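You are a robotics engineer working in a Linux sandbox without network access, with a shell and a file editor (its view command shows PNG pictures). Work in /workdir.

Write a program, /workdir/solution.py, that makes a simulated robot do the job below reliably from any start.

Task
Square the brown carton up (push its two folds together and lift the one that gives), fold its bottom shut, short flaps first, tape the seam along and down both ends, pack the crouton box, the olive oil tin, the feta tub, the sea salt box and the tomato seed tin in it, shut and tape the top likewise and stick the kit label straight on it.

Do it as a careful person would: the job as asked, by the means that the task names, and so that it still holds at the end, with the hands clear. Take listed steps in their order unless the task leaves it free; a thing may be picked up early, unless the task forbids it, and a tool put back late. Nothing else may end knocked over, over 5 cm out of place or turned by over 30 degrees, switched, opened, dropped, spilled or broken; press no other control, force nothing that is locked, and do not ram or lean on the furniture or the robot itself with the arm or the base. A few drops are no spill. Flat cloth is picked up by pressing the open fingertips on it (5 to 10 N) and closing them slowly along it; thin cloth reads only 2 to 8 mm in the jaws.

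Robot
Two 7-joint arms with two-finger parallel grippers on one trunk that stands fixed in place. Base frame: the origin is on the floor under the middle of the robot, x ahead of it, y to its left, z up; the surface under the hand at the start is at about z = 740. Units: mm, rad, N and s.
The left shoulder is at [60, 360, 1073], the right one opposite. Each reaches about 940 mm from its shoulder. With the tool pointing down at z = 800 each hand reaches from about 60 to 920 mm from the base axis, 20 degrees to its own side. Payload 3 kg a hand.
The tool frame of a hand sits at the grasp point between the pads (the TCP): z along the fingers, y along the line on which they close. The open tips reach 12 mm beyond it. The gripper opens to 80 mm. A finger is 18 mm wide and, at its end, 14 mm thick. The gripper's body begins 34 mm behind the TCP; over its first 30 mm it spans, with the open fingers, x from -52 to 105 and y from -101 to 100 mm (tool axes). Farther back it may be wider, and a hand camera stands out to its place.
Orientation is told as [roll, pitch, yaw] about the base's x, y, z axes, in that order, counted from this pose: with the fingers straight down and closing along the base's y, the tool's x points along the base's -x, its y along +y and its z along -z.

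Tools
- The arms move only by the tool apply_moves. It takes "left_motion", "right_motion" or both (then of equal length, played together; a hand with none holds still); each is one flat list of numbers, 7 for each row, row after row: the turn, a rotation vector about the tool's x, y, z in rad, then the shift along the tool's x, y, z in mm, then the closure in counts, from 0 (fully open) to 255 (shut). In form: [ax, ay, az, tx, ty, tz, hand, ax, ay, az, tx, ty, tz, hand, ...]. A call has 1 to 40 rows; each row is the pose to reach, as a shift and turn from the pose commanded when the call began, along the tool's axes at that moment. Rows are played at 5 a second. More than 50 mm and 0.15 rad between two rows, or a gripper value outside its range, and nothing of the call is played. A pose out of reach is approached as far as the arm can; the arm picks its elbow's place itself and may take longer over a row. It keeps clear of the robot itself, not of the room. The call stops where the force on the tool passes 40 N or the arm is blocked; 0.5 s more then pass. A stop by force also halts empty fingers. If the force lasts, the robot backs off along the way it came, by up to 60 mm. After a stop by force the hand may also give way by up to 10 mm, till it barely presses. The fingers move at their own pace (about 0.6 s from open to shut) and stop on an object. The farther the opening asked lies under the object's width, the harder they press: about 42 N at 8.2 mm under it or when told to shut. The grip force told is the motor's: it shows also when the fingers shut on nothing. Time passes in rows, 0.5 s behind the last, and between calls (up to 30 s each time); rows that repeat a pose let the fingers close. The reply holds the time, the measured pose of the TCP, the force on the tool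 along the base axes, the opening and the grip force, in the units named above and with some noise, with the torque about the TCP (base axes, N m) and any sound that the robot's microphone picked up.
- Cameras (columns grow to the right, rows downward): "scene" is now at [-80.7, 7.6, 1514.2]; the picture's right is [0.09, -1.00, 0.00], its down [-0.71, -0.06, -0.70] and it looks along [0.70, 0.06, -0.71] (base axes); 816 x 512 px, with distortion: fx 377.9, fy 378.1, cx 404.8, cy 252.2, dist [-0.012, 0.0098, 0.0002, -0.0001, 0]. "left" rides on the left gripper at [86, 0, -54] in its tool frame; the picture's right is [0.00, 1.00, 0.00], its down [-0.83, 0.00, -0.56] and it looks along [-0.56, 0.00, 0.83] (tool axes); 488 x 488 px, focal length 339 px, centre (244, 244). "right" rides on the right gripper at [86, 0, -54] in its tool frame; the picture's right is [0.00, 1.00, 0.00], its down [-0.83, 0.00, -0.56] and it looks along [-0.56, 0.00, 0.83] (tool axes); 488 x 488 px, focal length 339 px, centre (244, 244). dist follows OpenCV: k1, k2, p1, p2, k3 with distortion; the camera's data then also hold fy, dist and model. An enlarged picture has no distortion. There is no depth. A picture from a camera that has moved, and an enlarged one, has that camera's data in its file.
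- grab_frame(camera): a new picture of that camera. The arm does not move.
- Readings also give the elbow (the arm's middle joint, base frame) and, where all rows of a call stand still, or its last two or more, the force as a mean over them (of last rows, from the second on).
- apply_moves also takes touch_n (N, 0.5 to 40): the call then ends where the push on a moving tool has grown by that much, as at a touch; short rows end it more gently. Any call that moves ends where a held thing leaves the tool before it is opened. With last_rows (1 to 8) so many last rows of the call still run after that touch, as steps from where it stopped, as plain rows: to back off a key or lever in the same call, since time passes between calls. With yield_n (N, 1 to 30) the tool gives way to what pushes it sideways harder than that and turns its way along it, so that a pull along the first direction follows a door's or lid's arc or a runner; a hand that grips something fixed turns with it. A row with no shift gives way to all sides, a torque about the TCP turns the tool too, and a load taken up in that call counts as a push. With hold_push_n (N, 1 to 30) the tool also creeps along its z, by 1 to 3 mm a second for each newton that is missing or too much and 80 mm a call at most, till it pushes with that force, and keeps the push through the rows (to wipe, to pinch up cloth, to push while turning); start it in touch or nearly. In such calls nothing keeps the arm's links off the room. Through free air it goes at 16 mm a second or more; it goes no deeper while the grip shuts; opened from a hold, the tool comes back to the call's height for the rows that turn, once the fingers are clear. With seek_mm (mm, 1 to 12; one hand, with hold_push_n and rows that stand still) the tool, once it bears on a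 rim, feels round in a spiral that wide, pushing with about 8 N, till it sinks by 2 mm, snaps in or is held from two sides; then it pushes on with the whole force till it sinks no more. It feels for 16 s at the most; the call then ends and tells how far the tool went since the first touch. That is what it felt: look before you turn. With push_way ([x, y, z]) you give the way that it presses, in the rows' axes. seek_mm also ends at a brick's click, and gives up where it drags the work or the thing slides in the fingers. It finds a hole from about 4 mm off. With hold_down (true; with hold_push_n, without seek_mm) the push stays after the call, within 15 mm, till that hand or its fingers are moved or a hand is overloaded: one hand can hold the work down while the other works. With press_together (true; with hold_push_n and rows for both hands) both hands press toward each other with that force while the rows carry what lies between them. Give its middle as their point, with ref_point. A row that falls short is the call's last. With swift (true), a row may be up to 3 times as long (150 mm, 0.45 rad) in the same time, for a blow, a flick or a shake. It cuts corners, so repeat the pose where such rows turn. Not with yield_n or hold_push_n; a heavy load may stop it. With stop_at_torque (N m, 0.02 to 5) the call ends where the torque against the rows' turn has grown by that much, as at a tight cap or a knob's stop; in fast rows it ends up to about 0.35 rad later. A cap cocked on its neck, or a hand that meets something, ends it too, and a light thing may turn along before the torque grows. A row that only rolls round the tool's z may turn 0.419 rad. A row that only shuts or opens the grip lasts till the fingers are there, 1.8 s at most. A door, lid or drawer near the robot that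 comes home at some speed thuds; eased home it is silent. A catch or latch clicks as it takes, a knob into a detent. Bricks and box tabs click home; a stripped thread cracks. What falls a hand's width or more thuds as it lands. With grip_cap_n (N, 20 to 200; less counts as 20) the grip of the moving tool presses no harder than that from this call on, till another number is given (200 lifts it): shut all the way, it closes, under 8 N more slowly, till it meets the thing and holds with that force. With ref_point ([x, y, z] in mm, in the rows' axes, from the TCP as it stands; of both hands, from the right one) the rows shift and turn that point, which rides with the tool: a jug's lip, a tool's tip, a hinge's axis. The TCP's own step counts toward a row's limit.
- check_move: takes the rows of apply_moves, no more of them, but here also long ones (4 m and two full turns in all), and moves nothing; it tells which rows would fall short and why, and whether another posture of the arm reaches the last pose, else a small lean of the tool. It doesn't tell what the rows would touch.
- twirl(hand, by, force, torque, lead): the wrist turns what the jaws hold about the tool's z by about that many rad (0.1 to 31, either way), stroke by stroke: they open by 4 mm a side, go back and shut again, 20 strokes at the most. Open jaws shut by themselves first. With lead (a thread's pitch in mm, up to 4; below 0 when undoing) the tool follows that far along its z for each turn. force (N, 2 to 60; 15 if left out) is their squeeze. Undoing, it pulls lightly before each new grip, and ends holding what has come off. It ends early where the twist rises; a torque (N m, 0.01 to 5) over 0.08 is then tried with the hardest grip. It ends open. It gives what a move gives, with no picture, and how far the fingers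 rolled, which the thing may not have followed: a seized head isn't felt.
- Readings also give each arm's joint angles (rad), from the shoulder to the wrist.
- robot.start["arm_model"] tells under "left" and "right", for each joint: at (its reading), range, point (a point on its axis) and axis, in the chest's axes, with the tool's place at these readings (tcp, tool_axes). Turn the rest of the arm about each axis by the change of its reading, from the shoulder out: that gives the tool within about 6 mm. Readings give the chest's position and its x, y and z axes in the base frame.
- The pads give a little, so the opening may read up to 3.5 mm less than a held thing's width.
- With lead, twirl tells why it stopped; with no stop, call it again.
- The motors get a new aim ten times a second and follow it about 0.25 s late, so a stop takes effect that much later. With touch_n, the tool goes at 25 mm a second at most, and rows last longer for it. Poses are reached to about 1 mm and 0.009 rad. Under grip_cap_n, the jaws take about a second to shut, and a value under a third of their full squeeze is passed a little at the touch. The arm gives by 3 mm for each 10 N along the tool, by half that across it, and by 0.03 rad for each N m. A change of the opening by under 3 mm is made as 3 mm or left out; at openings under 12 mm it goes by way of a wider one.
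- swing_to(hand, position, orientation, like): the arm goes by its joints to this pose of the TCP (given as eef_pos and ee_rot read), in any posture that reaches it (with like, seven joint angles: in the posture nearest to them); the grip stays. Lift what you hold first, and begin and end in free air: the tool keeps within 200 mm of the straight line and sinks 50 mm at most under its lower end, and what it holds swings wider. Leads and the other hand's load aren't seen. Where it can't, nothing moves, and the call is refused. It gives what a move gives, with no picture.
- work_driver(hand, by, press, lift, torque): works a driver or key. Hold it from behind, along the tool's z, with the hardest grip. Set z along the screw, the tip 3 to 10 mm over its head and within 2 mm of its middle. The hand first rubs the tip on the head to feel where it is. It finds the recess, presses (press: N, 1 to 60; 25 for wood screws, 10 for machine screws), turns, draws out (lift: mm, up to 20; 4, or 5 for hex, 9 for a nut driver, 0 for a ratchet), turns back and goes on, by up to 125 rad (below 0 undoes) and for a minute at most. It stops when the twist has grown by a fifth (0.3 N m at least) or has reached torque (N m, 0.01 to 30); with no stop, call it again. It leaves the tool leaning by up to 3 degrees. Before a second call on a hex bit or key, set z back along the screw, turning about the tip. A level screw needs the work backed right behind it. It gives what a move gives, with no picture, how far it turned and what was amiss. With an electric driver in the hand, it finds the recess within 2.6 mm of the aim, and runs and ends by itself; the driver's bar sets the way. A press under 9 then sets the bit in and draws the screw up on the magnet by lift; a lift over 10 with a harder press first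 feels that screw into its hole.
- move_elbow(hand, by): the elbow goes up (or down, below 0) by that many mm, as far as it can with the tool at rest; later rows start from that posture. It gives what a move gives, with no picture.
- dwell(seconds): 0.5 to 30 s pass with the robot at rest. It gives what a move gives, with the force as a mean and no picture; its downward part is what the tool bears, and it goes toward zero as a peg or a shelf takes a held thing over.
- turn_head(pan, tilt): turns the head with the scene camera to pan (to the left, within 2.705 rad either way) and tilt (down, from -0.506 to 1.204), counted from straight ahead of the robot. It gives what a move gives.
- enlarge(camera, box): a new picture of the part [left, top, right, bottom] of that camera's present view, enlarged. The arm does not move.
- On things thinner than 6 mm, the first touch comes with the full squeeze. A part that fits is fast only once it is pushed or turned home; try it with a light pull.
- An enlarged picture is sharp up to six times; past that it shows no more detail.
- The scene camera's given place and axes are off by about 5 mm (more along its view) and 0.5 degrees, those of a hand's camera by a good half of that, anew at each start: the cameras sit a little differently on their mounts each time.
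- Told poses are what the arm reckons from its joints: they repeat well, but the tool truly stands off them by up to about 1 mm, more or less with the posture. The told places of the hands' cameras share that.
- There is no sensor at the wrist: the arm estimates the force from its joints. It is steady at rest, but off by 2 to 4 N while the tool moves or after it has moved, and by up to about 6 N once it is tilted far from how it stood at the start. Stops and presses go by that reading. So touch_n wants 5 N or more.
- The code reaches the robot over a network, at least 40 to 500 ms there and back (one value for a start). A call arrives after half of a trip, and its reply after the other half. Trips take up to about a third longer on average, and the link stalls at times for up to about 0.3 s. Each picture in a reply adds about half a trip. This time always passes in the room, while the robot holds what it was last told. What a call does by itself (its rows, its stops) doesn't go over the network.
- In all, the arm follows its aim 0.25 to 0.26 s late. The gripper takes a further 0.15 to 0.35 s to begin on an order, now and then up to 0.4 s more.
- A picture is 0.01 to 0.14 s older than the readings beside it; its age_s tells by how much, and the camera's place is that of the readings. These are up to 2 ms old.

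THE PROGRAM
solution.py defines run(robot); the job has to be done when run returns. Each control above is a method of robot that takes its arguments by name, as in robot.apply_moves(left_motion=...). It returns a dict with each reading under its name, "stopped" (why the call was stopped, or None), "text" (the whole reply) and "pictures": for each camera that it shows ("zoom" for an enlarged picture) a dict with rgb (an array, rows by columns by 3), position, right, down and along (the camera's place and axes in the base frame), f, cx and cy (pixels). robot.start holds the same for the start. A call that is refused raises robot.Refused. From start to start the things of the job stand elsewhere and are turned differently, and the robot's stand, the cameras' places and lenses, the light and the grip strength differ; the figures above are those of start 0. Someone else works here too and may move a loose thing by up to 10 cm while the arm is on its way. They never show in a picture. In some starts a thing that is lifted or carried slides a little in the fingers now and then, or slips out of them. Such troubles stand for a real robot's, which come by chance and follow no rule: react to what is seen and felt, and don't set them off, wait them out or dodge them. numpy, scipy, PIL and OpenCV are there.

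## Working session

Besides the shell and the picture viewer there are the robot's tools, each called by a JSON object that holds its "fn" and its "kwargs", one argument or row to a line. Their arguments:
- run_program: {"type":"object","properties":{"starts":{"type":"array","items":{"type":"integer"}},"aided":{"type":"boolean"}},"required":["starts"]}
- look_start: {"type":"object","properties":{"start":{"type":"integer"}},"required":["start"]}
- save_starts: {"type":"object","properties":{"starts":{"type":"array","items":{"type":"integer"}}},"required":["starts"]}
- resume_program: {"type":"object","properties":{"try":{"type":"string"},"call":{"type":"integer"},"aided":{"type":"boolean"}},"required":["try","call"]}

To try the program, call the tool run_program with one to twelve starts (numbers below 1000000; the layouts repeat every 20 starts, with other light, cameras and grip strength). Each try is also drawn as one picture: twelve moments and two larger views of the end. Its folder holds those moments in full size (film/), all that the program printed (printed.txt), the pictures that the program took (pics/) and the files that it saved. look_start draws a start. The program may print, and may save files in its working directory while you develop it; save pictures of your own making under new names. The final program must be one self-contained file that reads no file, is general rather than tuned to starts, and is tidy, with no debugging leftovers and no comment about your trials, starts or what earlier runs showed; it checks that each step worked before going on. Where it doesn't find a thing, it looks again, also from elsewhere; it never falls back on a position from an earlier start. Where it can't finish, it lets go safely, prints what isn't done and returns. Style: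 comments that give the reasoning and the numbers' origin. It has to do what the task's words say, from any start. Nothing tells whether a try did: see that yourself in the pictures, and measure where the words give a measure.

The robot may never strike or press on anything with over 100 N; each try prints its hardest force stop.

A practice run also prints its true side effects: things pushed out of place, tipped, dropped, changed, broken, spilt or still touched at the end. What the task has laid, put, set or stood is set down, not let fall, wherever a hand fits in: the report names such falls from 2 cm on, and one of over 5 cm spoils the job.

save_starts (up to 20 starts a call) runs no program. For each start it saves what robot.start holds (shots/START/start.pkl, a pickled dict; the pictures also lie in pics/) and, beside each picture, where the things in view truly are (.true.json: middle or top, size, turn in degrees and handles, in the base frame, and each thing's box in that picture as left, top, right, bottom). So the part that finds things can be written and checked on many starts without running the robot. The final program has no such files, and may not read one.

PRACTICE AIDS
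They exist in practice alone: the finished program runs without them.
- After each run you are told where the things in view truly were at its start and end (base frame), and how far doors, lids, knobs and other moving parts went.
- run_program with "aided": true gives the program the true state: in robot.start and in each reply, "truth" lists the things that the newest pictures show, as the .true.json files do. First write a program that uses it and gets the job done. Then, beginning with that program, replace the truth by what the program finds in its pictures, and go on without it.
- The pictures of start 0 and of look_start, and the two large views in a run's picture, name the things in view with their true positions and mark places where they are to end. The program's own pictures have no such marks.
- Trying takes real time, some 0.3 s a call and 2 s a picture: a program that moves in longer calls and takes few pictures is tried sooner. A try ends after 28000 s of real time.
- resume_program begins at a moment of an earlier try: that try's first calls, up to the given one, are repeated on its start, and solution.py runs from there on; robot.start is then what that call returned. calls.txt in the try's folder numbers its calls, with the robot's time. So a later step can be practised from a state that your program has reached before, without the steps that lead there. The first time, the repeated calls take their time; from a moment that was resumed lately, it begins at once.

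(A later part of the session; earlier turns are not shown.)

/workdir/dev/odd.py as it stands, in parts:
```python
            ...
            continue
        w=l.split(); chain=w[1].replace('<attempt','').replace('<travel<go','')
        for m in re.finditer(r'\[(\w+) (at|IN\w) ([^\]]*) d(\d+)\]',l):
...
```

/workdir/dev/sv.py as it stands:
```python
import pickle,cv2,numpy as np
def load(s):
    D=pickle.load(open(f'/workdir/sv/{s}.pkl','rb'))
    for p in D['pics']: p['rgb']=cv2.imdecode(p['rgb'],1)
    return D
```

{"fn": "run_program", "kwargs": {
  "starts": [36,38,39,27,30,33,21,22,23],
  "aided": true
}}

```text
start 36: the program ran to its end; ended at 1231 s after 728 calls; force stops 0; side effects: none; picture: runs/081_start36/film.png
truly, at the start (base frame, mm): brown carton middle [604.0, 19.0, 742.0], turned -86.0 degrees; crouton box middle [520.0, 271.0, 760.0], turned 6.0 degrees; brown carton inside top [559.0, 16.0, 828.0], turned -86.0 degrees; olive oil tin middle [401.0, -16.0, 756.0], turned 63.0 degrees; feta tub middle [400.0, 352.0, 758.0], turned -31.0 degrees; sea salt box middle [479.0, 440.0, 756.0], turned 162.0 degrees; tomato seed tin middle [470.0, -491.0, 751.0], turned 132.0 degrees; kit label middle [718.0, 261.0, 815.0], turned -106.0 degrees; brown carton back wall middle [616.0, -151.0, 752.0], turned to 178.0 degrees (shut 90.0, open 0.0); brown carton back bottom flap middle [522.0, -157.0, 752.0], turned to 0.0 degrees (shut 90.0, open 0.0); brown carton back top flap middle [710.0, -144.0, 752.0], turned to 0.0 degrees (shut 90.0, open 0.0); green tape gun middle [576.0, -362.0, 769.0], turned -1.0 degrees; brown carton front bottom flap middle [510.0, 12.0, 742.0], turned to 0.0 degrees (shut 90.0, open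 0.0); brown carton left bottom flap middle [512.0, 48.0, 749.0], turned to 0.0 degrees (shut 90.0, open 0.0); brown carton left wall middle [602.0, 54.0, 749.0], turned to 2.0 degrees (shut 90.0, open 0.0); label feeder middle [743.0, 254.0, 777.0], turned -106.0 degrees
truly, at the end (base frame, mm): brown carton middle [690.0, 20.0, 792.0], turned -69.0 degrees; kit label middle [575.0, -33.0, 845.0], turned -158.0 degrees; folded green t-shirt middle [516.0, 635.0, 771.0], turned -89.0 degrees; planter pot middle [519.0, -645.0, 769.0], turned -90.0 degrees; folded green t-shirt middle [519.0, 640.0, 750.0], turned -91.0 degrees; planter pot middle [519.0, -731.0, 769.0], turned -90.0 degrees; chive seedling middle [644.0, -658.0, 794.0], turned -90.0 degrees; green tape gun middle [578.0, -363.0, 769.0], turned -2.0 degrees; basil seedling middle [644.0, -730.0, 791.0], turned -90.0 degrees
truly, parts that move: brown carton back wall turns from 90 (shut) to 0 (open) degrees: 178 at the start, 45 to 178 on the way, 90.1 at the end; brown carton back bottom flap turns from 90 (shut) to 0 (open) degrees: 0 at the start, -0.6 to 90.3 on the way, 90 at the end; brown carton back top flap turns from 90 (shut) to 0 (open) degrees: 0 at the start, 0 to 90.3 on the way, 90.1 at the end; brown carton front bottom flap turns from 90 (shut) to 0 (open) degrees: 0 at the start, -0.3 to 90.3 on the way, 90 at the end; brown carton left bottom flap turns from 90 (shut) to 0 (open) degrees: 0 at the start, 0 to 98.9 on the way, 89.7 at the end; brown carton left wall turns from 90 (shut) to 0 (open) degrees: 2 at the start, 2 to 135 on the way, 89.9 at the end; brown carton right bottom flap turns from 90 (shut) to 0 (open) degrees: -0 at the start, -0 to 100.8 on the way,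 89.7 at the end; brown carton right wall turns from 90 (shut) to 0 (open) degrees: 2 at the start, 2 to 135 on the way, 89.9 at the end
ALL DONE
calls 722 refused 6 t 1230.5 wall 1650

start 38: the program ran to its end; ended at 1118 s after 724 calls; force stops 0; side effects: none; picture: runs/081_start38/film.png
truly, at the start (base frame, mm): brown carton middle [622.0, 84.0, 742.0], turned -85.0 degrees; crouton box middle [516.0, 283.0, 760.0], turned 151.0 degrees; brown carton inside top [578.0, 81.0, 828.0], turned -85.0 degrees; olive oil tin middle [445.0, 436.0, 756.0], turned -56.0 degrees; feta tub middle [658.0, 319.0, 758.0], turned -27.0 degrees; sea salt box middle [672.0, 451.0, 756.0], turned 35.0 degrees; tomato seed tin middle [573.0, -492.0, 751.0], turned -116.0 degrees; kit label middle [791.0, 322.0, 815.0], turned -106.0 degrees; brown carton back bottom flap middle [543.0, -93.0, 752.0], turned to 0.0 degrees (shut 90.0, open 0.0); brown carton right bottom flap middle [549.0, -127.0, 745.0], turned to -0.0 degrees (shut 90.0, open 0.0); brown carton front bottom flap middle [529.0, 77.0, 742.0], turned to 0.0 degrees (shut 90.0, open 0.0); brown carton back wall middle [636.0, -85.0, 752.0], turned to 178.0 degrees (shut 90.0, open 0.0); brown carton left bottom flap middle [530.0, 112.0, 749.0], turned to 0.0 degrees (shut 90.0, open 0.0); brown carton left wall middle [619.0, 119.0, 749.0], turned to 2.0 degrees (shut 90.0, open 0.0); green tape gun middle [583.0, -273.0, 769.0], turned 3.0 degrees; brown carton back top flap middle [730.0, -77.0, 752.0], turned to 0.0 degrees (shut 90.0, open 0.0)
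truly, at the end (base frame, mm): brown carton middle [668.0, 63.0, 792.0], turned -64.0 degrees; kit label middle [556.0, 3.0, 845.0], turned -154.0 degrees; planter pot middle [569.0, -595.0, 769.0], turned -90.0 degrees; folded green t-shirt middle [566.0, 685.0, 771.0], turned -89.0 degrees; planter pot middle [569.0, -681.0, 769.0], turned -90.0 degrees; folded green t-shirt middle [569.0, 690.0, 750.0], turned -91.0 degrees; planter pot middle [569.0, -767.0, 769.0], turned -90.0 degrees; chive seedling middle [694.0, -608.0, 794.0], turned -90.0 degrees
truly, parts that move: brown carton back bottom flap turns from 90 (shut) to 0 (open) degrees: 0 at the start, -0.3 to 90.3 on the way, 90 at the end; brown carton right bottom flap turns from 90 (shut) to 0 (open) degrees: -0 at the start, -0 to 100 on the way, 89.7 at the end; brown carton front bottom flap turns from 90 (shut) to 0 (open) degrees: 0 at the start, 0 to 90.3 on the way, 90 at the end; brown carton back wall turns from 90 (shut) to 0 (open) degrees: 178 at the start, 45 to 178 on the way, 88.9 at the end; brown carton left bottom flap turns from 90 (shut) to 0 (open) degrees: 0 at the start, -0.2 to 100.5 on the way, 89.7 at the end; brown carton left wall turns from 90 (shut) to 0 (open) degrees: 2 at the start, 2 to 135 on the way, 91.1 at the end; brown carton back top flap turns from 90 (shut) to 0 (open) degrees: 0 at the start, 0 to 90.3 on the way, 90.1 at the end; brown carton left top flap turns from 90 (shut) to 0 (open) degrees: 0 at the start, 0 to 98.2 on the way, 89.9 at the end
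ALL DONE
calls 718 refused 6 t 1118.3 wall 1537

start 39: the program ran to its end; ended at 1406 s after 809 calls; force stops 0; side effects: none; picture: runs/081_start39/film.png
truly, at the start (base frame, mm): brown carton middle [519.0, 205.0, 742.0], turned -90.0 degrees; crouton box middle [580.0, 583.0, 760.0], turned -88.0 degrees; brown carton inside top [474.0, 205.0, 828.0], turned -90.0 degrees; olive oil tin middle [451.0, 560.0, 756.0], turned -74.0 degrees; feta tub middle [538.0, 455.0, 758.0], turned 91.0 degrees; sea salt box middle [467.0, 450.0, 756.0], turned -105.0 degrees; tomato seed tin middle [442.0, -364.0, 751.0], turned 16.0 degrees; kit label middle [654.0, 450.0, 815.0], turned -90.0 degrees; brown carton back wall middle [519.0, 35.0, 752.0], turned to 178.0 degrees (shut 90.0, open 0.0); brown carton back bottom flap middle [425.0, 35.0, 752.0], turned to 0.0 degrees (shut 90.0, open 0.0); brown carton back top flap middle [613.0, 35.0, 752.0], turned to 0.0 degrees (shut 90.0, open 0.0); brown carton left bottom flap middle [429.0, 240.0, 749.0], turned to 0.0 degrees (shut 90.0, open 0.0); brown carton front bottom flap middle [425.0, 205.0, 742.0], turned to 0.0 degrees (shut 90.0, open 0.0); brown carton left wall middle [519.0, 240.0, 749.0], turned to 2.0 degrees (shut 90.0, open 0.0); brown carton front top flap middle [613.0, 205.0, 742.0], turned to 0.0 degrees (shut 90.0, open 0.0); brown carton left top flap middle [609.0, 240.0, 749.0], turned to 0.0 degrees (shut 90.0, open 0.0)
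truly, at the end (base frame, mm): brown carton middle [707.0, 84.0, 792.0], turned -65.0 degrees; kit label middle [595.0, 22.0, 845.0], turned -154.0 degrees; brown carton left top flap middle [595.0, 118.0, 839.0], turned to 89.8 degrees (shut 90.0, open 0.0); brown carton right top flap middle [662.0, -24.0, 839.0], turned to 89.9 degrees (shut 90.0, open 0.0); brown carton left wall middle [576.0, 157.0, 792.0], turned to 89.9 degrees (shut 90.0, open 0.0); brown carton right wall middle [681.0, -63.0, 792.0], turned to 89.9 degrees (shut 90.0, open 0.0); brown carton back top flap middle [589.0, 28.0, 843.0], turned to 90.1 degrees (shut 90.0, open 0.0); brown carton front top flap middle [668.0, 65.0, 843.0], turned to 90.1 degrees (shut 90.0, open 0.0); green tape gun middle [548.0, -207.0, 769.0], turned 2.0 degrees; brown carton back wall middle [550.0, 9.0, 792.0], turned to 90.1 degrees (shut 90.0, open 0.0); brown carton back bottom flap middle [589.0, 28.0, 742.0], turned to 90.0 degrees (shut 90.0, open 0.0); leaflet middle [893.0, 90.0, 873.0], turned -90.0 degrees; label feeder middle [680.0, 450.0, 777.0], turned -90.0 degrees; chive seedling middle [644.0, -508.0, 794.0], turned -90.0 degrees
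truly, parts that move: brown carton back wall turns from 90 (shut) to 0 (open) degrees: 178 at the start, 45 to 178 on the way, 90.1 at the end; brown carton back bottom flap turns from 90 (shut) to 0 (open) degrees: 0 at the start, -0.3 to 90.3 on the way, 90 at the end; brown carton back top flap turns from 90 (shut) to 0 (open) degrees: 0 at the start, -0.1 to 90.3 on the way, 90.1 at the end; brown carton left bottom flap turns from 90 (shut) to 0 (open) degrees: 0 at the start, 0 to 97.8 on the way, 89.7 at the end; brown carton front bottom flap turns from 90 (shut) to 0 (open) degrees: 0 at the start, -0.4 to 90.3 on the way, 90 at the end; brown carton left wall turns from 90 (shut) to 0 (open) degrees: 2 at the start, 2 to 135 on the way, 89.9 at the end; brown carton front top flap turns from 90 (shut) to 0 (open) degrees: 0 at the start, -1.4 to 90.3 on the way, 90.1 at the end; brown carton left top flap turns from 90 (shut) to 0 (open) degrees: 0 at the start, 0 to 97.7 on the way, 89.8 at the end
FAILED in stick_label call 802 Unfinished('the label does not lie flat and straight on the carton') ['attempt:1668', 'stick_label:2455', 'attempt:1668', 'rub_label:2450']
calls 803 refused 6 t 1403.8 wall 1797

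start 27: the program ran to its end; ended at 1368 s after 801 calls; force stops 0; side effects: none; picture: runs/081_start27/film.png
truly, at the start (base frame, mm): crouton box middle [435.0, 322.0, 760.0], turned 87.0 degrees; brown carton inside top [420.0, 98.0, 828.0], turned -65.0 degrees; olive oil tin middle [555.0, 365.0, 756.0], turned 139.0 degrees; feta tub middle [640.0, 493.0, 758.0], turned -170.0 degrees; sea salt box middle [410.0, 568.0, 756.0], turned 32.0 degrees; tomato seed tin middle [560.0, -419.0, 751.0], turned 141.0 degrees; kit label middle [695.0, 339.0, 815.0], turned -71.0 degrees; brown carton back wall middle [532.0, -36.0, 752.0], turned to 178.0 degrees (shut 90.0, open 0.0); brown carton back bottom flap middle [448.0, -76.0, 752.0], turned to 0.0 degrees (shut 90.0, open 0.0); brown carton back top flap middle [617.0, 4.0, 752.0], turned to 0.0 degrees (shut 90.0, open 0.0); brown carton front bottom flap middle [375.0, 77.0, 742.0], turned to 0.0 degrees (shut 90.0, open 0.0); green tape gun middle [562.0, -215.0, 769.0], turned -11.0 degrees; brown carton left bottom flap middle [364.0, 111.0, 749.0], turned to 0.0 degrees (shut 90.0, open 0.0); brown carton left wall middle [445.0, 149.0, 749.0], turned to 2.0 degrees (shut 90.0, open 0.0); brown carton front top flap middle [545.0, 158.0, 742.0], turned to 0.0 degrees (shut 90.0, open 0.0); folded green t-shirt middle [516.0, 735.0, 771.0], turned -89.0 degrees
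truly, at the end (base frame, mm): brown carton middle [627.0, 168.0, 792.0], turned -64.0 degrees; kit label middle [517.0, 102.0, 845.0], turned -153.0 degrees; planter pot middle [519.0, -545.0, 769.0], turned -90.0 degrees; planter pot middle [519.0, -631.0, 769.0], turned -90.0 degrees; planter pot middle [519.0, -717.0, 769.0], turned -90.0 degrees; folded green t-shirt middle [516.0, 735.0, 771.0], turned -89.0 degrees; chive seedling middle [644.0, -558.0, 794.0], turned -90.0 degrees; basil seedling middle [644.0, -630.0, 791.0], turned -90.0 degrees; folded green t-shirt middle [519.0, 739.0, 750.0], turned -91.0 degrees; purple basil seedling middle [644.0, -702.0, 791.0], turned -90.0 degrees; brown carton left wall middle [496.0, 239.0, 792.0], turned to 90.0 degrees (shut 90.0, open 0.0); brown carton left top flap middle [515.0, 200.0, 839.0], turned to 89.9 degrees (shut 90.0, open 0.0)
truly, parts that move: brown carton back wall turns from 90 (shut) to 0 (open) degrees: 178 at the start, 45 to 178 on the way, 90 at the end; brown carton back bottom flap turns from 90 (shut) to 0 (open) degrees: 0 at the start, -0.4 to 90.3 on the way, 90 at the end; brown carton back top flap turns from 90 (shut) to 0 (open) degrees: 0 at the start, 0 to 90.3 on the way, 90.1 at the end; brown carton front bottom flap turns from 90 (shut) to 0 (open) degrees: 0 at the start, -0.1 to 90.3 on the way, 90 at the end; brown carton left bottom flap turns from 90 (shut) to 0 (open) degrees: 0 at the start, -0.1 to 98.4 on the way, 89.7 at the end; brown carton left wall turns from 90 (shut) to 0 (open) degrees: 2 at the start, 2 to 135 on the way, 90 at the end; brown carton front top flap turns from 90 (shut) to 0 (open) degrees: 0 at the start, -1.3 to 90.3 on the way, 90.1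 at the end; brown carton left top flap turns from 90 (shut) to 0 (open) degrees: 0 at the start, 0 to 100.4 on the way, 89.9 at the end
ALL DONE
calls 794 refused 7 t 1367.5 wall 1766

start 30: the program ran to its end; ended at 440 s after 250 calls; force stops 0; side effects: none; picture: runs/081_start30/film.png
truly, at the start (base frame, mm): brown carton middle [741.0, -154.0, 742.0], turned -90.0 degrees; crouton box middle [746.0, 221.0, 760.0], turned -165.0 degrees; brown carton inside top [696.0, -155.0, 828.0], turned -90.0 degrees; olive oil tin middle [519.0, 145.0, 756.0], turned -6.0 degrees; feta tub middle [544.0, -26.0, 758.0], turned -50.0 degrees; sea salt box middle [631.0, 261.0, 756.0], turned 43.0 degrees; tomato seed tin middle [497.0, -309.0, 751.0], turned 132.0 degrees; kit label middle [774.0, 77.0, 815.0], turned -104.0 degrees; brown carton front bottom flap middle [647.0, -155.0, 742.0], turned to 0.0 degrees (shut 90.0, open 0.0); brown carton left bottom flap middle [651.0, -120.0, 749.0], turned to 0.0 degrees (shut 90.0, open 0.0); brown carton back bottom flap middle [648.0, -325.0, 752.0], turned to 0.0 degrees (shut 90.0, open 0.0); brown carton right bottom flap middle [652.0, -360.0, 745.0], turned to -0.0 degrees (shut 90.0, open 0.0); folded green t-shirt middle [616.0, 435.0, 771.0], turned -89.0 degrees; folded green t-shirt middle [619.0, 440.0, 750.0], turned -91.0 degrees; brown carton left wall middle [740.0, -119.0, 749.0], turned to 2.0 degrees (shut 90.0, open 0.0); brown carton back wall middle [742.0, -324.0, 752.0], turned to 178.0 degrees (shut 90.0, open 0.0)
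truly, at the end (base frame, mm): brown carton middle [470.0, 41.0, 876.0], turned -66.0 degrees; crouton box middle [746.0, 221.0, 760.0], turned -165.0 degrees; olive oil tin middle [745.0, 319.0, 756.0], turned -125.0 degrees; feta tub middle [439.0, -19.0, 758.0], turned -2.0 degrees; sea salt box middle [631.0, 261.0, 756.0], turned 43.0 degrees; tomato seed tin middle [523.0, -511.0, 751.0], turned 73.0 degrees; kit label middle [774.0, 77.0, 815.0], turned -104.0 degrees; folded green t-shirt middle [616.0, 435.0, 771.0], turned -89.0 degrees; folded green t-shirt middle [619.0, 440.0, 750.0], turned -91.0 degrees; brown carton left wall middle [501.0, 187.0, 876.0], turned to 90.0 degrees (shut 90.0, open 0.0)
truly, parts that move: brown carton front bottom flap turns from 90 (shut) to 0 (open) degrees: 0 at the start, -0.6 to 90.3 on the way, 49.6 at the end; brown carton left bottom flap turns from 90 (shut) to 0 (open) degrees: 0 at the start, 0 to 99.8 on the way, 87.2 at the end; brown carton back bottom flap turns from 90 (shut) to 0 (open) degrees: 0 at the start, -0.5 to 90.3 on the way, 46.2 at the end; brown carton right bottom flap turns from 90 (shut) to 0 (open) degrees: -0 at the start, -0.1 to 99.6 on the way, 87.3 at the end; brown carton left wall turns from 90 (shut) to 0 (open) degrees: 2 at the start, 2 to 135 on the way, 90 at the end; brown carton back wall turns from 90 (shut) to 0 (open) degrees: 178 at the start, 45 to 178 on the way, 90 at the end; brown carton back top flap turns from 90 (shut) to 0 (open) degrees: 0 at the start, 0 to 2 on the way, 1.3 at the end; brown carton right wall turns from 90 (shut) to 0 (open) degrees: 2 at the start, 2 to 135 on the way, 90 at the end
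FAILED in tape_bottom call 249 Unfinished('no posture of the right arm fits') ['attempt:1668', 'tape:2252', 'attempt:1672']
calls 250 refused 0 t 439.4 wall 580

start 33: the program ran to its end; ended at 1380 s after 765 calls; force stops 0; side effects: none; picture: runs/081_start33/film.png
truly, at the start (base frame, mm): crouton box middle [374.0, 187.0, 760.0], turned 36.0 degrees; brown carton inside top [424.0, 5.0, 828.0], turned -90.0 degrees; olive oil tin middle [361.0, 344.0, 756.0], turned -58.0 degrees; feta tub middle [463.0, 369.0, 758.0], turned -172.0 degrees; sea salt box middle [513.0, 194.0, 756.0], turned 99.0 degrees; tomato seed tin middle [400.0, -553.0, 751.0], turned 172.0 degrees; kit label middle [604.0, 250.0, 815.0], turned -90.0 degrees; label feeder middle [630.0, 250.0, 777.0], turned -90.0 degrees; brown carton back top flap middle [563.0, -165.0, 752.0], turned to 0.0 degrees (shut 90.0, open 0.0); leaflet middle [843.0, -110.0, 873.0], turned -90.0 degrees; brown carton back wall middle [469.0, -165.0, 752.0], turned to 178.0 degrees (shut 90.0, open 0.0); green tape gun middle [498.0, -406.0, 769.0], turned 2.0 degrees; brown carton front top flap middle [563.0, 5.0, 742.0], turned to 0.0 degrees (shut 90.0, open 0.0); brown carton left top flap middle [559.0, 40.0, 749.0], turned to 0.0 degrees (shut 90.0, open 0.0); brown carton back bottom flap middle [375.0, -165.0, 752.0], turned to 0.0 degrees (shut 90.0, open 0.0); brown carton left wall middle [469.0, 40.0, 749.0], turned to 2.0 degrees (shut 90.0, open 0.0)
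truly, at the end (base frame, mm): brown carton middle [606.0, 41.0, 792.0], turned -64.0 degrees; kit label middle [492.0, -23.0, 845.0], turned -153.0 degrees; folded green t-shirt middle [466.0, 585.0, 771.0], turned -89.0 degrees; folded green t-shirt middle [469.0, 589.0, 750.0], turned -91.0 degrees; planter pot middle [469.0, -695.0, 769.0], turned -90.0 degrees; green tape gun middle [498.0, -406.0, 769.0], turned 2.0 degrees; chive seedling middle [594.0, -708.0, 794.0], turned -90.0 degrees; planter pot middle [469.0, -781.0, 769.0], turned -90.0 degrees; basil seedling middle [594.0, -780.0, 791.0], turned -90.0 degrees
truly, parts that move: brown carton back top flap turns from 90 (shut) to 0 (open) degrees: 0 at the start, 0 to 90.3 on the way, 90.1 at the end; brown carton back wall turns from 90 (shut) to 0 (open) degrees: 178 at the start, 45 to 178 on the way, 90.1 at the end; brown carton front top flap turns from 90 (shut) to 0 (open) degrees: 0 at the start, -2.1 to 90.3 on the way, 90.1 at the end; brown carton left top flap turns from 90 (shut) to 0 (open) degrees: 0 at the start, 0 to 104.4 on the way, 89.9 at the end; brown carton back bottom flap turns from 90 (shut) to 0 (open) degrees: 0 at the start, -0.6 to 90.3 on the way, 90 at the end; brown carton left wall turns from 90 (shut) to 0 (open) degrees: 2 at the start, 2 to 135 on the way, 89.9 at the end; brown carton right wall turns from 90 (shut) to 0 (open) degrees: 2 at the start, 2 to 135 on the way, 89.9 at the end; brown carton right bottom flap turns from 90 (shut) to 0 (open) degrees: -0 at the start, -0 to 102.3 on the way, 89.7 at the end
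ALL DONE
calls 746 refused 19 t 1379.8 wall 1825

start 21: the program ran to its end; ended at 1324 s after 767 calls; force stops 0; side effects: none; picture: runs/081_start21/film.png
truly, at the start (base frame, mm): brown carton middle [510.0, 135.0, 742.0], turned -79.0 degrees; crouton box middle [338.0, 300.0, 760.0], turned -90.0 degrees; brown carton inside top [467.0, 126.0, 828.0], turned -79.0 degrees; olive oil tin middle [407.0, 422.0, 756.0], turned 167.0 degrees; feta tub middle [436.0, 326.0, 758.0], turned 173.0 degrees; sea salt box middle [518.0, 467.0, 756.0], turned 128.0 degrees; tomato seed tin middle [408.0, -481.0, 751.0], turned 133.0 degrees; kit label middle [631.0, 371.0, 815.0], turned -110.0 degrees; label feeder middle [655.0, 362.0, 777.0], turned -110.0 degrees; leaflet middle [805.0, 39.0, 873.0], turned -84.0 degrees; brown carton back top flap middle [635.0, -14.0, 752.0], turned to 0.0 degrees (shut 90.0, open 0.0); brown carton back wall middle [543.0, -32.0, 752.0], turned to 178.0 degrees (shut 90.0, open 0.0); folded green t-shirt middle [466.0, 685.0, 771.0], turned -89.0 degrees; folded green t-shirt middle [469.0, 689.0, 750.0], turned -91.0 degrees; brown carton left wall middle [504.0, 170.0, 749.0], turned to 2.0 degrees (shut 90.0, open 0.0); brown carton left top flap middle [592.0, 187.0, 749.0], turned to 0.0 degrees (shut 90.0, open 0.0)
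truly, at the end (base frame, mm): brown carton middle [630.0, 84.0, 792.0], turned -64.0 degrees; kit label middle [519.0, 22.0, 845.0], turned -154.0 degrees; planter pot middle [469.0, -595.0, 769.0], turned -90.0 degrees; folded green t-shirt middle [466.0, 685.0, 771.0], turned -89.0 degrees; planter pot middle [469.0, -681.0, 769.0], turned -90.0 degrees; chive seedling middle [594.0, -608.0, 794.0], turned -90.0 degrees; folded green t-shirt middle [469.0, 689.0, 750.0], turned -91.0 degrees; basil seedling middle [594.0, -680.0, 791.0], turned -90.0 degrees; planter pot middle [469.0, -767.0, 769.0], turned -90.0 degrees; purple basil seedling middle [594.0, -752.0, 791.0], turned -90.0 degrees; green tape gun middle [467.0, -285.0, 769.0], turned 5.0 degrees; seedling holder middle [594.0, -680.0, 754.0], turned -90.0 degrees
truly, parts that move: brown carton back top flap turns from 90 (shut) to 0 (open) degrees: 0 at the start, 0 to 90.3 on the way, 90.1 at the end; brown carton back wall turns from 90 (shut) to 0 (open) degrees: 178 at the start, 45 to 178 on the way, 90.1 at the end; brown carton left wall turns from 90 (shut) to 0 (open) degrees: 2 at the start, 2 to 135 on the way, 89.9 at the end; brown carton left top flap turns from 90 (shut) to 0 (open) degrees: 0 at the start, 0 to 98.7 on the way, 89.8 at the end; brown carton left bottom flap turns from 90 (shut) to 0 (open) degrees: 0 at the start, 0 to 101.1 on the way, 89.7 at the end; brown carton front bottom flap turns from 90 (shut) to 0 (open) degrees: 0 at the start, -0.2 to 90.3 on the way, 90 at the end; brown carton right bottom flap turns from 90 (shut) to 0 (open) degrees: -0 at the start, -0.1 to 99.4 on the way, 89.7 at the end; brown carton back bottom flap turns from 90 (shut)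 to 0 (open) degrees: 0 at the start, -0.4 to 90.3 on the way, 90 at the end
ALL DONE
calls 730 refused 37 t 1323.9 wall 1744

start 22: the program ran to its end; ended at 821 s after 469 calls; force stops 0; side effects: kit oil is still touched; picture: runs/081_start22/film.png
truly, at the start (base frame, mm): brown carton middle [469.0, 55.0, 742.0], turned -90.0 degrees; crouton box middle [381.0, 219.0, 760.0], turned -172.0 degrees; brown carton inside top [424.0, 55.0, 828.0], turned -90.0 degrees; olive oil tin middle [372.0, 395.0, 756.0], turned -105.0 degrees; feta tub middle [470.0, 442.0, 758.0], turned 61.0 degrees; sea salt box middle [500.0, 321.0, 756.0], turned -105.0 degrees; tomato seed tin middle [444.0, -480.0, 751.0], turned -121.0 degrees; kit label middle [604.0, 300.0, 815.0], turned -90.0 degrees; label feeder middle [630.0, 300.0, 777.0], turned -90.0 degrees; brown carton back wall middle [469.0, -115.0, 752.0], turned to 178.0 degrees (shut 90.0, open 0.0); brown carton back top flap middle [563.0, -115.0, 752.0], turned to 0.0 degrees (shut 90.0, open 0.0); brown carton back bottom flap middle [375.0, -115.0, 752.0], turned to 0.0 degrees (shut 90.0, open 0.0); brown carton right bottom flap middle [379.0, -150.0, 745.0], turned to -0.0 degrees (shut 90.0, open 0.0); brown carton left wall middle [469.0, 90.0, 749.0], turned to 2.0 degrees (shut 90.0, open 0.0); brown carton front top flap middle [563.0, 55.0, 742.0], turned to 0.0 degrees (shut 90.0, open 0.0); brown carton front bottom flap middle [375.0, 55.0, 742.0], turned to 0.0 degrees (shut 90.0, open 0.0)
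truly, at the end (base frame, mm): brown carton middle [609.0, 103.0, 792.0], turned -60.0 degrees; crouton box middle [543.0, 94.0, 766.0], turned -150.0 degrees; brown carton inside top [533.0, 60.0, 748.0], turned -60.0 degrees; olive oil tin middle [559.0, 75.0, 802.0], turned 30.0 degrees; feta tub middle [470.0, 442.0, 758.0], turned 61.0 degrees; sea salt box middle [500.0, 321.0, 756.0], turned -105.0 degrees; tomato seed tin middle [444.0, -480.0, 751.0], turned -121.0 degrees; kit label middle [604.0, 300.0, 815.0], turned -90.0 degrees; brown carton front bottom flap middle [571.0, 82.0, 742.0], turned to 90.1 degrees (shut 90.0, open 0.0); brown carton front top flap middle [609.0, 103.0, 886.0], turned to 0.1 degrees (shut 90.0, open 0.0); brown carton back bottom flap middle [495.0, 39.0, 742.0], turned to 90.1 degrees (shut 90.0, open 0.0); brown carton right bottom flap middle [572.0, -8.0, 746.0], turned to 89.8 degrees (shut 90.0, open 0.0); brown carton left bottom flap middle [494.0, 129.0, 746.0], turned to 89.8 degrees (shut 90.0, open 0.0); brown carton back wall middle [458.0, 18.0, 792.0], turned to 90.0 degrees (shut 90.0, open 0.0); brown carton right wall middle [593.0, -46.0, 792.0], turned to 90.0 degrees (shut 90.0, open 0.0); brown carton left wall middle [473.0, 166.0, 792.0], turned to 90.0 degrees (shut 90.0, open 0.0)
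truly, parts that move: brown carton back wall turns from 90 (shut) to 0 (open) degrees: 178 at the start, 45 to 178 on the way, 90 at the end; brown carton back top flap turns from 90 (shut) to 0 (open) degrees: 0 at the start, 0 to 2.7 on the way, 0.9 at the end; brown carton back bottom flap turns from 90 (shut) to 0 (open) degrees: 0 at the start, 0 to 90.3 on the way, 90.1 at the end; brown carton right bottom flap turns from 90 (shut) to 0 (open) degrees: -0 at the start, -0 to 102.8 on the way, 89.8 at the end; brown carton left wall turns from 90 (shut) to 0 (open) degrees: 2 at the start, 2 to 135 on the way, 90 at the end; brown carton front top flap turns from 90 (shut) to 0 (open) degrees: 0 at the start, -1.4 to 1.3 on the way, 0.1 at the end; brown carton front bottom flap turns from 90 (shut) to 0 (open) degrees: 0 at the start, -0.3 to 90.3 on the way, 90.1 at the end; brown carton right wall turns from 90 (shut) to 0 (open) degrees: 2 at the start, 2 to 135 on the way, 90 at the end
FAILED in pack call 456 Unfinished('something is in the way in the carton') ['attempt:1668', 'pack:2374', 'attempt:1672']
calls 457 refused 12 t 820.7 wall 1110

start 23: the program ran to its end; ended at 164 s after 51 calls; force stops 0; side effects: none; picture: runs/081_start23/film.png
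truly, at the start (base frame, mm): brown carton middle [474.0, 64.0, 742.0], turned -72.0 degrees; crouton box middle [367.0, 305.0, 760.0], turned 94.0 degrees; brown carton inside top [432.0, 50.0, 828.0], turned -72.0 degrees; olive oil tin middle [340.0, 504.0, 756.0], turned 75.0 degrees; feta tub middle [682.0, 144.0, 758.0], turned -105.0 degrees; sea salt box middle [514.0, 451.0, 756.0], turned 94.0 degrees; tomato seed tin middle [341.0, -470.0, 751.0], turned -102.0 degrees; kit label middle [624.0, 312.0, 815.0], turned -86.0 degrees; brown carton back wall middle [528.0, -97.0, 752.0], turned to 178.0 degrees (shut 90.0, open 0.0); brown carton back top flap middle [617.0, -67.0, 752.0], turned to 0.0 degrees (shut 90.0, open 0.0); brown carton back bottom flap middle [439.0, -126.0, 752.0], turned to 0.0 degrees (shut 90.0, open 0.0); brown carton front top flap middle [563.0, 94.0, 742.0], turned to 0.0 degrees (shut 90.0, open 0.0); brown carton left wall middle [463.0, 98.0, 749.0], turned to 2.0 degrees (shut 90.0, open 0.0); brown carton left top flap middle [548.0, 126.0, 749.0], turned to 0.0 degrees (shut 90.0, open 0.0); brown carton front bottom flap middle [385.0, 35.0, 742.0], turned to 0.0 degrees (shut 90.0, open 0.0); brown carton left bottom flap middle [378.0, 69.0, 749.0], turned to 0.0 degrees (shut 90.0, open 0.0)
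truly, at the end (base frame, mm): brown carton middle [422.0, 47.0, 742.0], turned -71.0 degrees; crouton box middle [367.0, 305.0, 760.0], turned 94.0 degrees; brown carton inside top [379.0, 32.0, 828.0], turned -71.0 degrees; olive oil tin middle [340.0, 504.0, 756.0], turned 75.0 degrees; feta tub middle [682.0, 144.0, 758.0], turned -105.0 degrees; sea salt box middle [514.0, 451.0, 756.0], turned 94.0 degrees; tomato seed tin middle [341.0, -470.0, 751.0], turned -102.0 degrees; kit label middle [624.0, 312.0, 815.0], turned -86.0 degrees; brown carton back wall middle [477.0, -114.0, 752.0], turned to 178.0 degrees (shut 90.0, open 0.0); brown carton left wall middle [410.0, 80.0, 749.0], turned to 2.0 degrees (shut 90.0, open 0.0); brown carton back bottom flap middle [388.0, -144.0, 752.0], turned to 0.0 degrees (shut 90.0, open 0.0); brown carton left bottom flap middle [325.0, 51.0, 749.0], turned to 0.0 degrees (shut 90.0, open 0.0); brown carton back top flap middle [565.0, -84.0, 752.0], turned to 0.0 degrees (shut 90.0, open 0.0); brown carton left top flap middle [495.0, 109.0, 749.0], turned to 0.0 degrees (shut 90.0, open 0.0); brown carton front bottom flap middle [333.0, 16.0, 742.0], turned to 0.0 degrees (shut 90.0, open 0.0); brown carton front top flap middle [510.0, 77.0, 742.0], turned to 0.0 degrees (shut 90.0, open 0.0)
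truly, parts that move: brown carton back wall turns from 90 (shut) to 0 (open) degrees: 178 at the start, 178 to 178 on the way, 178 at the end; brown carton back top flap turns from 90 (shut) to 0 (open) degrees: 0 at the start, 0 to 0 on the way, 0 at the end; brown carton back bottom flap turns from 90 (shut) to 0 (open) degrees: 0 at the start, 0 to 0 on the way, 0 at the end; brown carton front top flap turns from 90 (shut) to 0 (open) degrees: 0 at the start, 0 to 0 on the way, 0 at the end; brown carton left wall turns from 90 (shut) to 0 (open) degrees: 2 at the start, 2 to 2 on the way, 2 at the end; brown carton left top flap turns from 90 (shut) to 0 (open) degrees: 0 at the start, 0 to 0 on the way, 0 at the end; brown carton front bottom flap turns from 90 (shut) to 0 (open) degrees: 0 at the start, 0 to 0 on the way, 0 at the end; brown carton left bottom flap turns from 90 (shut) to 0 (open) degrees: 0 at the start, 0 to 0 on the way, 0 at the end
FAILED in square_up call 50 Unfinished('no posture of the left arm fits') ['attempt:1672']
calls 51 refused 0 t 148.7 wall 324
```

```bash
cd /workdir; grep -H "AGAIN\|^# plan\|^# turn\|^# label\|^# taped" runs/081_start*/log.txt | sed 's/runs.081_//; s/.log.txt//' | cut -c1-190 | uniq -c -f1 | sed 's/^ *//' | head -70
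```

```text
1 start21:# plan [548 31 0] 41  [570 60 15] 19  [550 40 25] 29  [510 0 30] 25  flat 528 51 11
1 start21:# taped 1.00 1.00 1.00 0.74 0.50 0.61
1 start21:# turn 850 [571 61 18] 200 {'feta tub'} [550 40 25] 29 
1 start21:# taped 1.00 1.00 1.00 0.74 0.54 0.69
1 start21:# label -40.4 -5.9 0.2 q0.66 true -40.4 -5.9 6.5 -90.1 0
1 start22:# plan [529 -30 0] 148 {'crouton box'} [590 20 20] 7  [530 60 30] 37  [550 20 30] 17  flat 469 -30 0
1 start22:# plan [540 -30 0] 36  [590 20 20] 7  [530 60 30] 37  [550 20 30] 17  flat 520 -30 -1
1 start22:# taped 1.00 1.00 1.00 0.63 0.56 0.54
1 start22:# turn 850 [590 25 23] 18  [530 60 30] 37 
1 start22:# AGAIN put_in stopped in row 4 (left hand): the arm was blocked (forearm on something outside); the comm ['put_in:2362', 'push_to_end:2328', 'move:440']
1 start22:# AGAIN put_in stopped in row 3 (left hand): the held thing left the tool; the commanded pose is now the  ['put_in:2359', 'pick:1901', 'move:440']
4 start22:# AGAIN put_in something is in the way in the carton ['put_in:2360', 'lower_in:2348']
1 start23:# plan [441 -37 18] 151  [570 20 30] 15  [570 20 30] 21  [550 -80 40] 21  flat 501 -17 18
1 start23:# AGAIN square_up no posture of the left arm fits ['square_up:1993', 'go:1686', 'travel:507']
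1 start23:# plan [441 -37 18] 102  [570 20 30] 15  [570 20 30] 21  [550 -80 40] 21  flat 441 -37 18
1 start23:# AGAIN square_up no posture of the left arm fits ['square_up:1993', 'go:1686', 'travel:507']
1 start23:# plan [441 -37 18] 102  [570 20 30] 15  [570 20 30] 21  [550 -80 40] 21  flat 441 -37 18
1 start23:# AGAIN square_up no posture of the left arm fits ['square_up:1993', 'go:1686', 'travel:507']
1 start23:# plan [441 -37 18] 102  [570 20 30] 15  [570 20 30] 21  [550 -80 40] 21  flat 441 -37 18
1 start23:# AGAIN square_up no posture of the left arm fits ['square_up:1993', 'go:1686', 'travel:507']
1 start23:# plan [441 -37 18] 102  [570 20 30] 15  [570 20 30] 21  [550 -80 40] 21  flat 441 -37 18
1 start23:# AGAIN square_up no posture of the left arm fits ['square_up:1993', 'go:1686', 'travel:507']
1 start27:# plan [496 101 0] 154 {'crouton box'} [590 20 25] 8  [570 60 25] 16  [590 20 30] 15  flat 496 41 25
1 start27:# taped 1.00 1.00 1.00 0.65 0.50 0.62
1 start27:# turn 865 [590 24 28] 11  [550 120 25] 33 
1 start27:# AGAIN put_in (left hand): the held thing left the tool ['put_in:2360', 'lower_in:2341', 'come_to_carton:1774', 'go:1686', 'travel:516', '<genexpr>:516', 'swing:495']
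1 start27:# taped 1.00 1.00 1.00 0.63 0.48 0.53
1 start27:# label -41.2 -9.5 0.6 q0.55 true -41.3 -10.2 6.5 -89.2 0
1 start30:# plan [622 -200 0] 268 {'tomato seed tin', 'feta tub'} [590 0 25] 5  [610 0 20] 105 {'olive oil tin'} [550 -40 40] 220  flat 742 -240 0
1 start30:# AGAIN lay_tape (right hand): the held thing left the tool ['lay_tape:2175', 'come_to_carton:1774', 'go:1686', 'travel:516', '<genexpr>:516', 'swing:495']
4 start30:# AGAIN lay_tape no posture of the right arm fits ['lay_tape:2174', 'take_gun:2125', 'go:1686', 'travel:507']
1 start33:# plan [449 -79 8] 195 {'crouton box'} [530 -80 30] 25  [530 0 25] 80  [530 -80 30] 15  flat 469 -79 0
1 start33:# taped 1.00 1.00 1.00 0.73 0.51 0.65
1 start33:# turn 865 [529 -78 32] 26  [530 0 25] 80 
1 start33:# taped 1.00 1.00 1.00 0.71 0.56 0.69
1 start33:# label -43.7 -5.6 -0.0 q0.64 true -43.7 -6.7 6.5 -89.5 0
1 start36:# plan [590 -27 4] 59  [590 -20 25] 16  [610 -20 20] 7  [590 -20 30] 15  flat 610 -67 4
1 start36:# taped 1.00 1.00 1.00 0.76 0.58 0.59
1 start36:# turn 850 [589 -20 30] 36  [610 -20 20] 7 
1 start36:# taped 1.00 1.00 1.00 0.72 0.56 0.55
1 start36:# label -40.6 -5.7 0.5 q0.60 true -40.0 -5.9 6.5 -89.6 0
1 start38:# plan [590 39 8] 149 {'crouton box'} [610 0 25] 6  [590 20 25] 8  [590 0 30] 16  flat 630 -1 5
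1 start38:# taped 1.00 1.00 1.00 0.72 0.53 0.42
1 start38:# turn 850 [609 0 28] 10  [590 20 25] 8 
1 start38:# taped 1.00 1.00 1.00 0.72 0.51 0.48
1 start38:# label -41.3 -5.3 -0.3 q0.58 true -41.4 -5.6 6.5 -90.2 0
1 start39:# plan [519 120 -0] 7  [590 40 25] 11  [630 40 25] 16  [570 40 30] 16  flat 519 120 -0
1 start39:# taped 1.00 1.00 1.00 0.51 0.66 0.45
1 start39:# turn 850 [588 43 28] 14  [630 40 25] 16 
1 start39:# AGAIN put_in (left hand): the held thing left the tool ['put_in:2359', 'pick:1902', 'lift:476', 'ease:470', 'move:440']
1 start39:# AGAIN put_in stopped in row 3 (right hand): the held thing left the tool; the commanded pose is now the ['put_in:2359', 'pick:1901', 'move:440']
1 start39:# taped 1.00 1.00 1.00 0.66 0.65 0.38
1 start39:# label -40.5 -5.6 0.5 q0.50 true -40.5 -7.0 6.5 -89.3 0
```

```bash
cd /workdir; grep -n "packed\|lowered" runs/081_start22/log.txt | grep "#" | cut -c1-200; n=$(grep -m1 -B60 "^[0-9]*:*# packed" runs/081_start22/log.txt | grep -n "" | tail -1); grep -B24 -m1 "^# packed" runs/081_start22/log.txt | sed -E 's/<attempt//g; s/<put_in<pack//; s/ r:[-0-9 ]+ F [-0-9 ]+ o[0-9]+//' | cut -c1-200
```

```text
399:# lowered level 784.0 545.0 91.2 788.4 -1 -1 -1 0.1 0.6 0.4 2.1 -0.5 0.7 1.4
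417:# packed crouton box 25 23 765 -0 40 true 25 25 766 -180 5
449:# packed olive oil tin False true 23 373 756 -134 0
488:# lowered level 784.0 556.7 72.5 813.5 0 -1 -0 0.0 0.6 0.5 2.1 -0.4 0.6 1.3
500:# lowered level 784.0 555.5 73.8 813.2 0 -1 -2 0.0 0.6 0.5 2.1 -0.5 0.6 1.4
512:# lowered level 784.0 556.2 73.4 812.9 0 -1 -1 0.1 0.6 0.5 2.1 -0.4 0.6 1.3
524:# lowered level 784.0 557.0 73.4 812.3 -2 -2 1 0.0 0.6 0.5 2.1 -0.5 0.6 1.4
356 hand<see_carton<come_to_carton<lower_in 
357 scene<see_carton<come_to_carton<lower_in 
# carton 532 61 29.8 -0.1 1 1 1 -0 False q0.58 TRUE C 607 104 792 y-60 t90 bbf=90 btf=1 bw=90 fbf=90 lbf=90 lw=90 rbf=90 rw=90
358 move<lower_in t643.6 l:555 74 920 F 1 0 -0 o52
359 move<lower_in t650.0 l:545 92 794 F -0 -0 -1 o52
360 move<lower_in t651.7 l:545 91 788 F 0 -1 -1 o52 STOP stopped in row 5 (left hand): the force on the tool changed by as much as was asked; the commanded pose now li
# lowered level 784.0 545.0 91.2 788.4 -1 -1 -1 0.1 0.6 0.4 2.1 -0.5 0.7 1.4
361 move<jaws<let_go<lower_in t653.6 l:545 91 788 F 0 -1 -1 o66 [crouton at 543 95 766 y-150 t5]
362 move<push_to_end t655.1 l:555 75 827 F 0 0 -1 o66
363 move<jaws<push_to_end t657.2 l:555 75 827 F 0 0 -0 o0
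364 move<push_to_end t658.7 l:568 51 807 F 1 0 0 o0
365 move<push_to_end t660.6 l:572 52 790 F 1 -1 0 o0 STOP stopped in row 4 (left hand): the arm was blocked (forearm on something outside); the commanded pose is now th
# AGAIN put_in stopped in row 4 (left hand): the arm was blocked (forearm on something outside); the comm ['put_in:2362', 'push_to_end:2328', 'move:440']
366 withdraw<pack t662.8 l:572 52 790 F 1 -2 0 o0
367 move<jaws<let_go<withdraw<pack t664.7 l:572 51 790 F 1 -1 0 o14
368 move<ease<withdraw<pack t667.4 l:568 56 838 F 1 -2 -0 o14
369 move<ease<withdraw<pack t670.3 l:569 56 1078 F 1 0 0 o14
370 swing<travel<go<see_packed t671.9 l:573 43 1010 F -0 -1 0 o14
371 move<travel<go<see_packed t673.5 l:572 45 1010 F -0 -0 -1 o80
372 hand<see_packed 
373 move<see_packed t675.3 l:538 104 1010 F -0 -1 0 o80
374 hand<see_carton<see_packed 
375 scene<see_carton<see_packed 
# carton 534 60 29.6 0.1 1 1 1 -0 False q0.61 TRUE C 609 103 792 y-60 t90 bbf=90 btf=2 bw=90 fbf=90 lbf=90 lw=90 rbf=90 rw=90
# packed crouton box 25 23 765 -0 40 true 25 25 766 -180 5
```

```bash
cd /workdir; cat dev/v0.py; grep -m3 -n "tape at\|tape IN" runs/081_start30/log.txt | cut -c1-50 >/dev/null; grep -o "\[tape [^]]*\]" runs/081_start30/log.txt | tail -4;  grep -o "\[tape [^]]*\]" runs/076_start1/log.txt | tail -2; grep -o "\[tape [^]]*\]" runs/077_start15/log.txt | tail -2; grep "left the tool" runs/081_start30/log.txt | head -1 | cut -c1-250; cat src/30_view.py | sed -n 1,95p
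```

```text
import sys,time,pickle,glob,numpy as np,cv2
sys.path.insert(0,'/workdir/dev')
from sv import load
def src(*names):
    G={'__name__':'sol'}
    for n in names or ['']:
        for f in sorted(glob.glob(f'/workdir/src/{n}*.py')): exec(compile(open(f).read(),f,'exec'),G)
    return G
TR=pickle.load(open('/workdir/sv/truths.pkl','rb'))
def unpack(G,p):
    p=dict(p); p['rgb']=cv2.imdecode(p['rgb'],1)[...,::-1]; v=G['View'](p,p['tag']); v.screen=cv2.imdecode(p["screen"],0); v.info=p; return v
def views(G,s,cal=True):
    P=load(s)['pics'][1:]; E=pickle.load(open('/workdir/sv/cal.pkl','rb'))[s]
    V=[G['View'](p,p['tag'] if p['tag'] in ('left','right') else 'scene') for p in P]
    for v in V:
        v.mount(E[v.camera])
        if v.camera!='scene': v.screen[335:,:125]=1; v.screen[335:,363:]=1
    t=G['tints'](V); G['TINT']=t
    return [v.tint(t[v.camera]) for v in V]
def flat_truth(T):
    t=T['brown carton']; a=np.radians(t['yaw']); return np.array(t['centre'][:2])+85*np.array([np.cos(a),np.sin(a)]),t['yaw']+90
def run_views(G,run,sel=lambda p:True):
    d=sorted(glob.glob(f'/workdir/runs/{run}*'))[0]; D=pickle.load(open(d+'/views.pkl','rb'))
    if 'views' not in D:
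        D['views']=[]; f=open(d+'/views.pk','rb')
        while f.peek(1): D['views'].append(pickle.load(f))
    return [unpack(G,p).mount(D['mounts'][p['tag']]).tint(D['tints'][p['tag']]) for p in D["views"] if sel(p)]
def carton_of(G,v):
    k=v.info['carton']; return G['Carton'](k['xy'],k['yaw'],k['bottom_up'],k['skew'],k['flaps'],k.get('taped',False))
def show(G,v,c=None,h=300,E=None,P=()):
    im=masked(v)
    if E is None: E,P=(c or carton_of(G,v)).outline()
    for e in E:
        p=np.linspace(e[0],e[1],12); p=p[v.shows(p,P)]
        for u in v.project(p): cv2.circle(im,(int(u[0]*8-4),int(u[1]*8-4)),10,(255,255,0),-1,cv2.LINE_AA,3)
    return fitw(im,h)
def crop(v,P,edges=None,r=60,out=190,col=(255,255,0),more=None):
    uv=v.project(P); k=r*v.f/np.linalg.norm(P-v.eye); z=out/(2*k)
    M=np.array([[z,0,out/2-z*(uv[0]-.5)-.5],[0,z,out/2-z*(uv[1]-.5)-.5]]); im=cv2.warpAffine(masked(v),M,(out,out),flags=cv2.INTER_CUBIC)
    for E,c in ((edges,col),(more,(255,0,255))):
        if E is not None:
            for e in E:
                p=e[0]+(e[1]-e[0])*np.linspace(0,1,max(2,int(np.linalg.norm(e[1]-e[0])*out/r/16)))[:,None]
                for u in (v.project(p)-uv)*z+out/2-.5: cv2.circle(im,(int(round(u[0]*8)),int(round(u[1]*8))),6,c,-1,cv2.LINE_AA,3)
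    return im
def masked(v):
    im=v.rgb[...,::-1].copy(); m=v.screen.astype(np.uint8); im[cv2.dilate(m,np.ones((3,3)))>m]=(0,0,255); return im
def sheet(rows,f='/tmp/a.png'):
    w=max(sum(t.shape[1] for t in r) for r in rows)
    cv2.imwrite(f,np.vstack([np.pad(np.hstack(r),((0,0),(0,w-np.hstack(r).shape[1]),(0,0))) for r in rows]))
def fitw(im,h): return cv2.resize(im,(im.shape[1]*h//im.shape[0],h),interpolation=cv2.INTER_AREA)
[tape at 712 -498 769 y-21 t0]
[tape INr 28 -18 19 -56 0 -21 y-22 t0]
[tape at 835 -325 769 y102 t0]
[tape INr 29 -18 18 -57 -1 -21 y-68 t89 d3]
[tape at 473 -179 789 y-32 t90]
[tape INr 30 -17 19 -55 0 -20 y1 t0]
[tape at 855 -261 767 y-68 t175]
233 swing<travel<go<come_to_carton<lay_tape<attempt<tape<attempt t415.6 l:622 99 1089 F -0 1 0 o80 r:695 -193 1184 F -2 0 4 o0 heard: thud STOP stopped (right hand): the held thing left the tool; the commanded pose is now the measured one [brown at 4


# ---------------------------------------------------------------------------------------------
# Pictures and cameras

class View:
    """A picture with its camera. The mount's error, once known, is taken off the told place."""

    def __init__(self, picture, camera):
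        self.camera = camera
        self.rgb = np.ascontiguousarray(picture['rgb'])
        self.f = picture['f']
        self.centre = np.array([picture['cx'], picture['cy']])
        self.told = (np.array(picture['position'], float),
                     Rotation.from_matrix(np.c_[picture['right'], picture['down'], picture['along']]).as_matrix())
        self.eye, self.axes = self.told
        self.size = np.array(self.rgb.shape[1::-1])
        self.smooth = cv2.GaussianBlur(self.rgb.astype(np.uint16) * 256, (0, 0), 0.7)
        self.screen = np.zeros(self.rgb.shape[:2], np.uint8)  # 1 where the robot is in the way
        self.cast = 0

    def tint(self, cast):
        self.cast = cast
        return self

    def light(self, uv):
        """The logarithm of red, green and blue: an edge then has the same step in sun and in shade."""
        return np.log(sample(self.smooth, uv) / np.float32(256) + 25)

    def hsv(self, points):
        """Hue, saturation and value at points in the room."""
        rgb = sample(self.smooth, self.project(points)) / np.float32(255 * 256)
        h, s, v = np.moveaxis(cv2.cvtColor(rgb.reshape(1, -1, 3), cv2.COLOR_RGB2HSV).reshape(rgb.shape), -1, 0)
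        return h - self.cast, s, v

    def mount(self, error):
        """error: shift (mm) and rotation vector (rad) in the camera's own axes."""
        eye, a = self.told
        self.eye, self.axes = eye + a @ error[:3], a @ rotmat(error[3:])
        return self

    def project(self, points):
        d = (np.asarray(points, float) - self.eye) @ self.axes
        return self.centre + self.f * d[..., :2] / np.maximum(d[..., 2:], 1e-3)

    def rays(self, uv):
        d = (np.asarray(uv, float) - self.centre) / self.f
        return unit(np.concatenate([d, np.ones_like(d[..., :1])], -1) @ self.axes.T)

    def inside(self, uv, rim=2):
        return ((uv >= rim) & (uv <= self.size - rim)).all(-1)

    def shows(self, points, boxes=()):
        """Whether points are in the picture, and hidden neither by the robot nor by the boxes."""
        uv = self.project(points)
        seen = self.inside(uv, 3) & (sample(self.screen, uv) < 0.5)
        for box in boxes:
            seen &= ~box.hides(points, self.eye)
        return seen


def sample(image, uv):
    """Bilinear values of an image at points of any shape; the border is repeated."""
    flat = (np.asarray(uv) - PIXEL).reshape(-1, 2).astype(np.float32)
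    count = len(flat)
    flat = np.concatenate([flat, np.zeros((-count % 1024, 2), np.float32)]).reshape(-1, 1024, 2)
    out = cv2.remap(image, flat, None, cv2.INTER_LINEAR, borderMode=cv2.BORDER_REPLICATE)
    return out.reshape((-1,) + image.shape[2:])[:count].reshape(np.shape(uv)[:-1] + image.shape[2:])


PIXEL = 0.5  # picture coordinates count from the corner of the first pixel, arrays from its middle


def plane_grid(x0, x1, y0, y1, step, z):
    gx, gy = np.meshgrid(np.arange(x0, x1, step), np.arange(y0, y1, step), indexing='ij')
    return np.stack([gx, gy, np.full(gx.shape, float(z))], -1)


def shared_marks(views):
    """Marks that pictures have in common: each mark's picture and place in it, and pairs of marks."""
    step, level = 1.25, TABLE + 30
    sift = cv2.SIFT_create(2000, contrastThreshold=0.015)
    places, codes = [], []
    for v in views:
        # Seen from straight above, a mark looks the same from every camera.
        ray = v.rays(v.size / 2)
        x, y, _ = v.eye + ray * (level - v.eye[2]) / ray[2]
        grid = plane_grid(max(200, x - 350), x + 350, y - 420, y + 420, step, level)
        top = sample(cv2.cvtColor(v.rgb, cv2.COLOR_RGB2GRAY), v.project(grid))
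        keys, code = sift.detectAndCompute(top, cv2.erode(v.shows(grid).astype(np.uint8), np.ones((9, 9))))
        places.append(grid[0, 0] + step * np.array([(k.pt[1], k.pt[0], 0) for k in keys]).reshape(-1, 3))
        codes.append(code)
    first = np.cumsum([0] + [len(p) for p in places])
    pairs = []
    for i, j in itertools.combinations(range(len(views)), 2):
```

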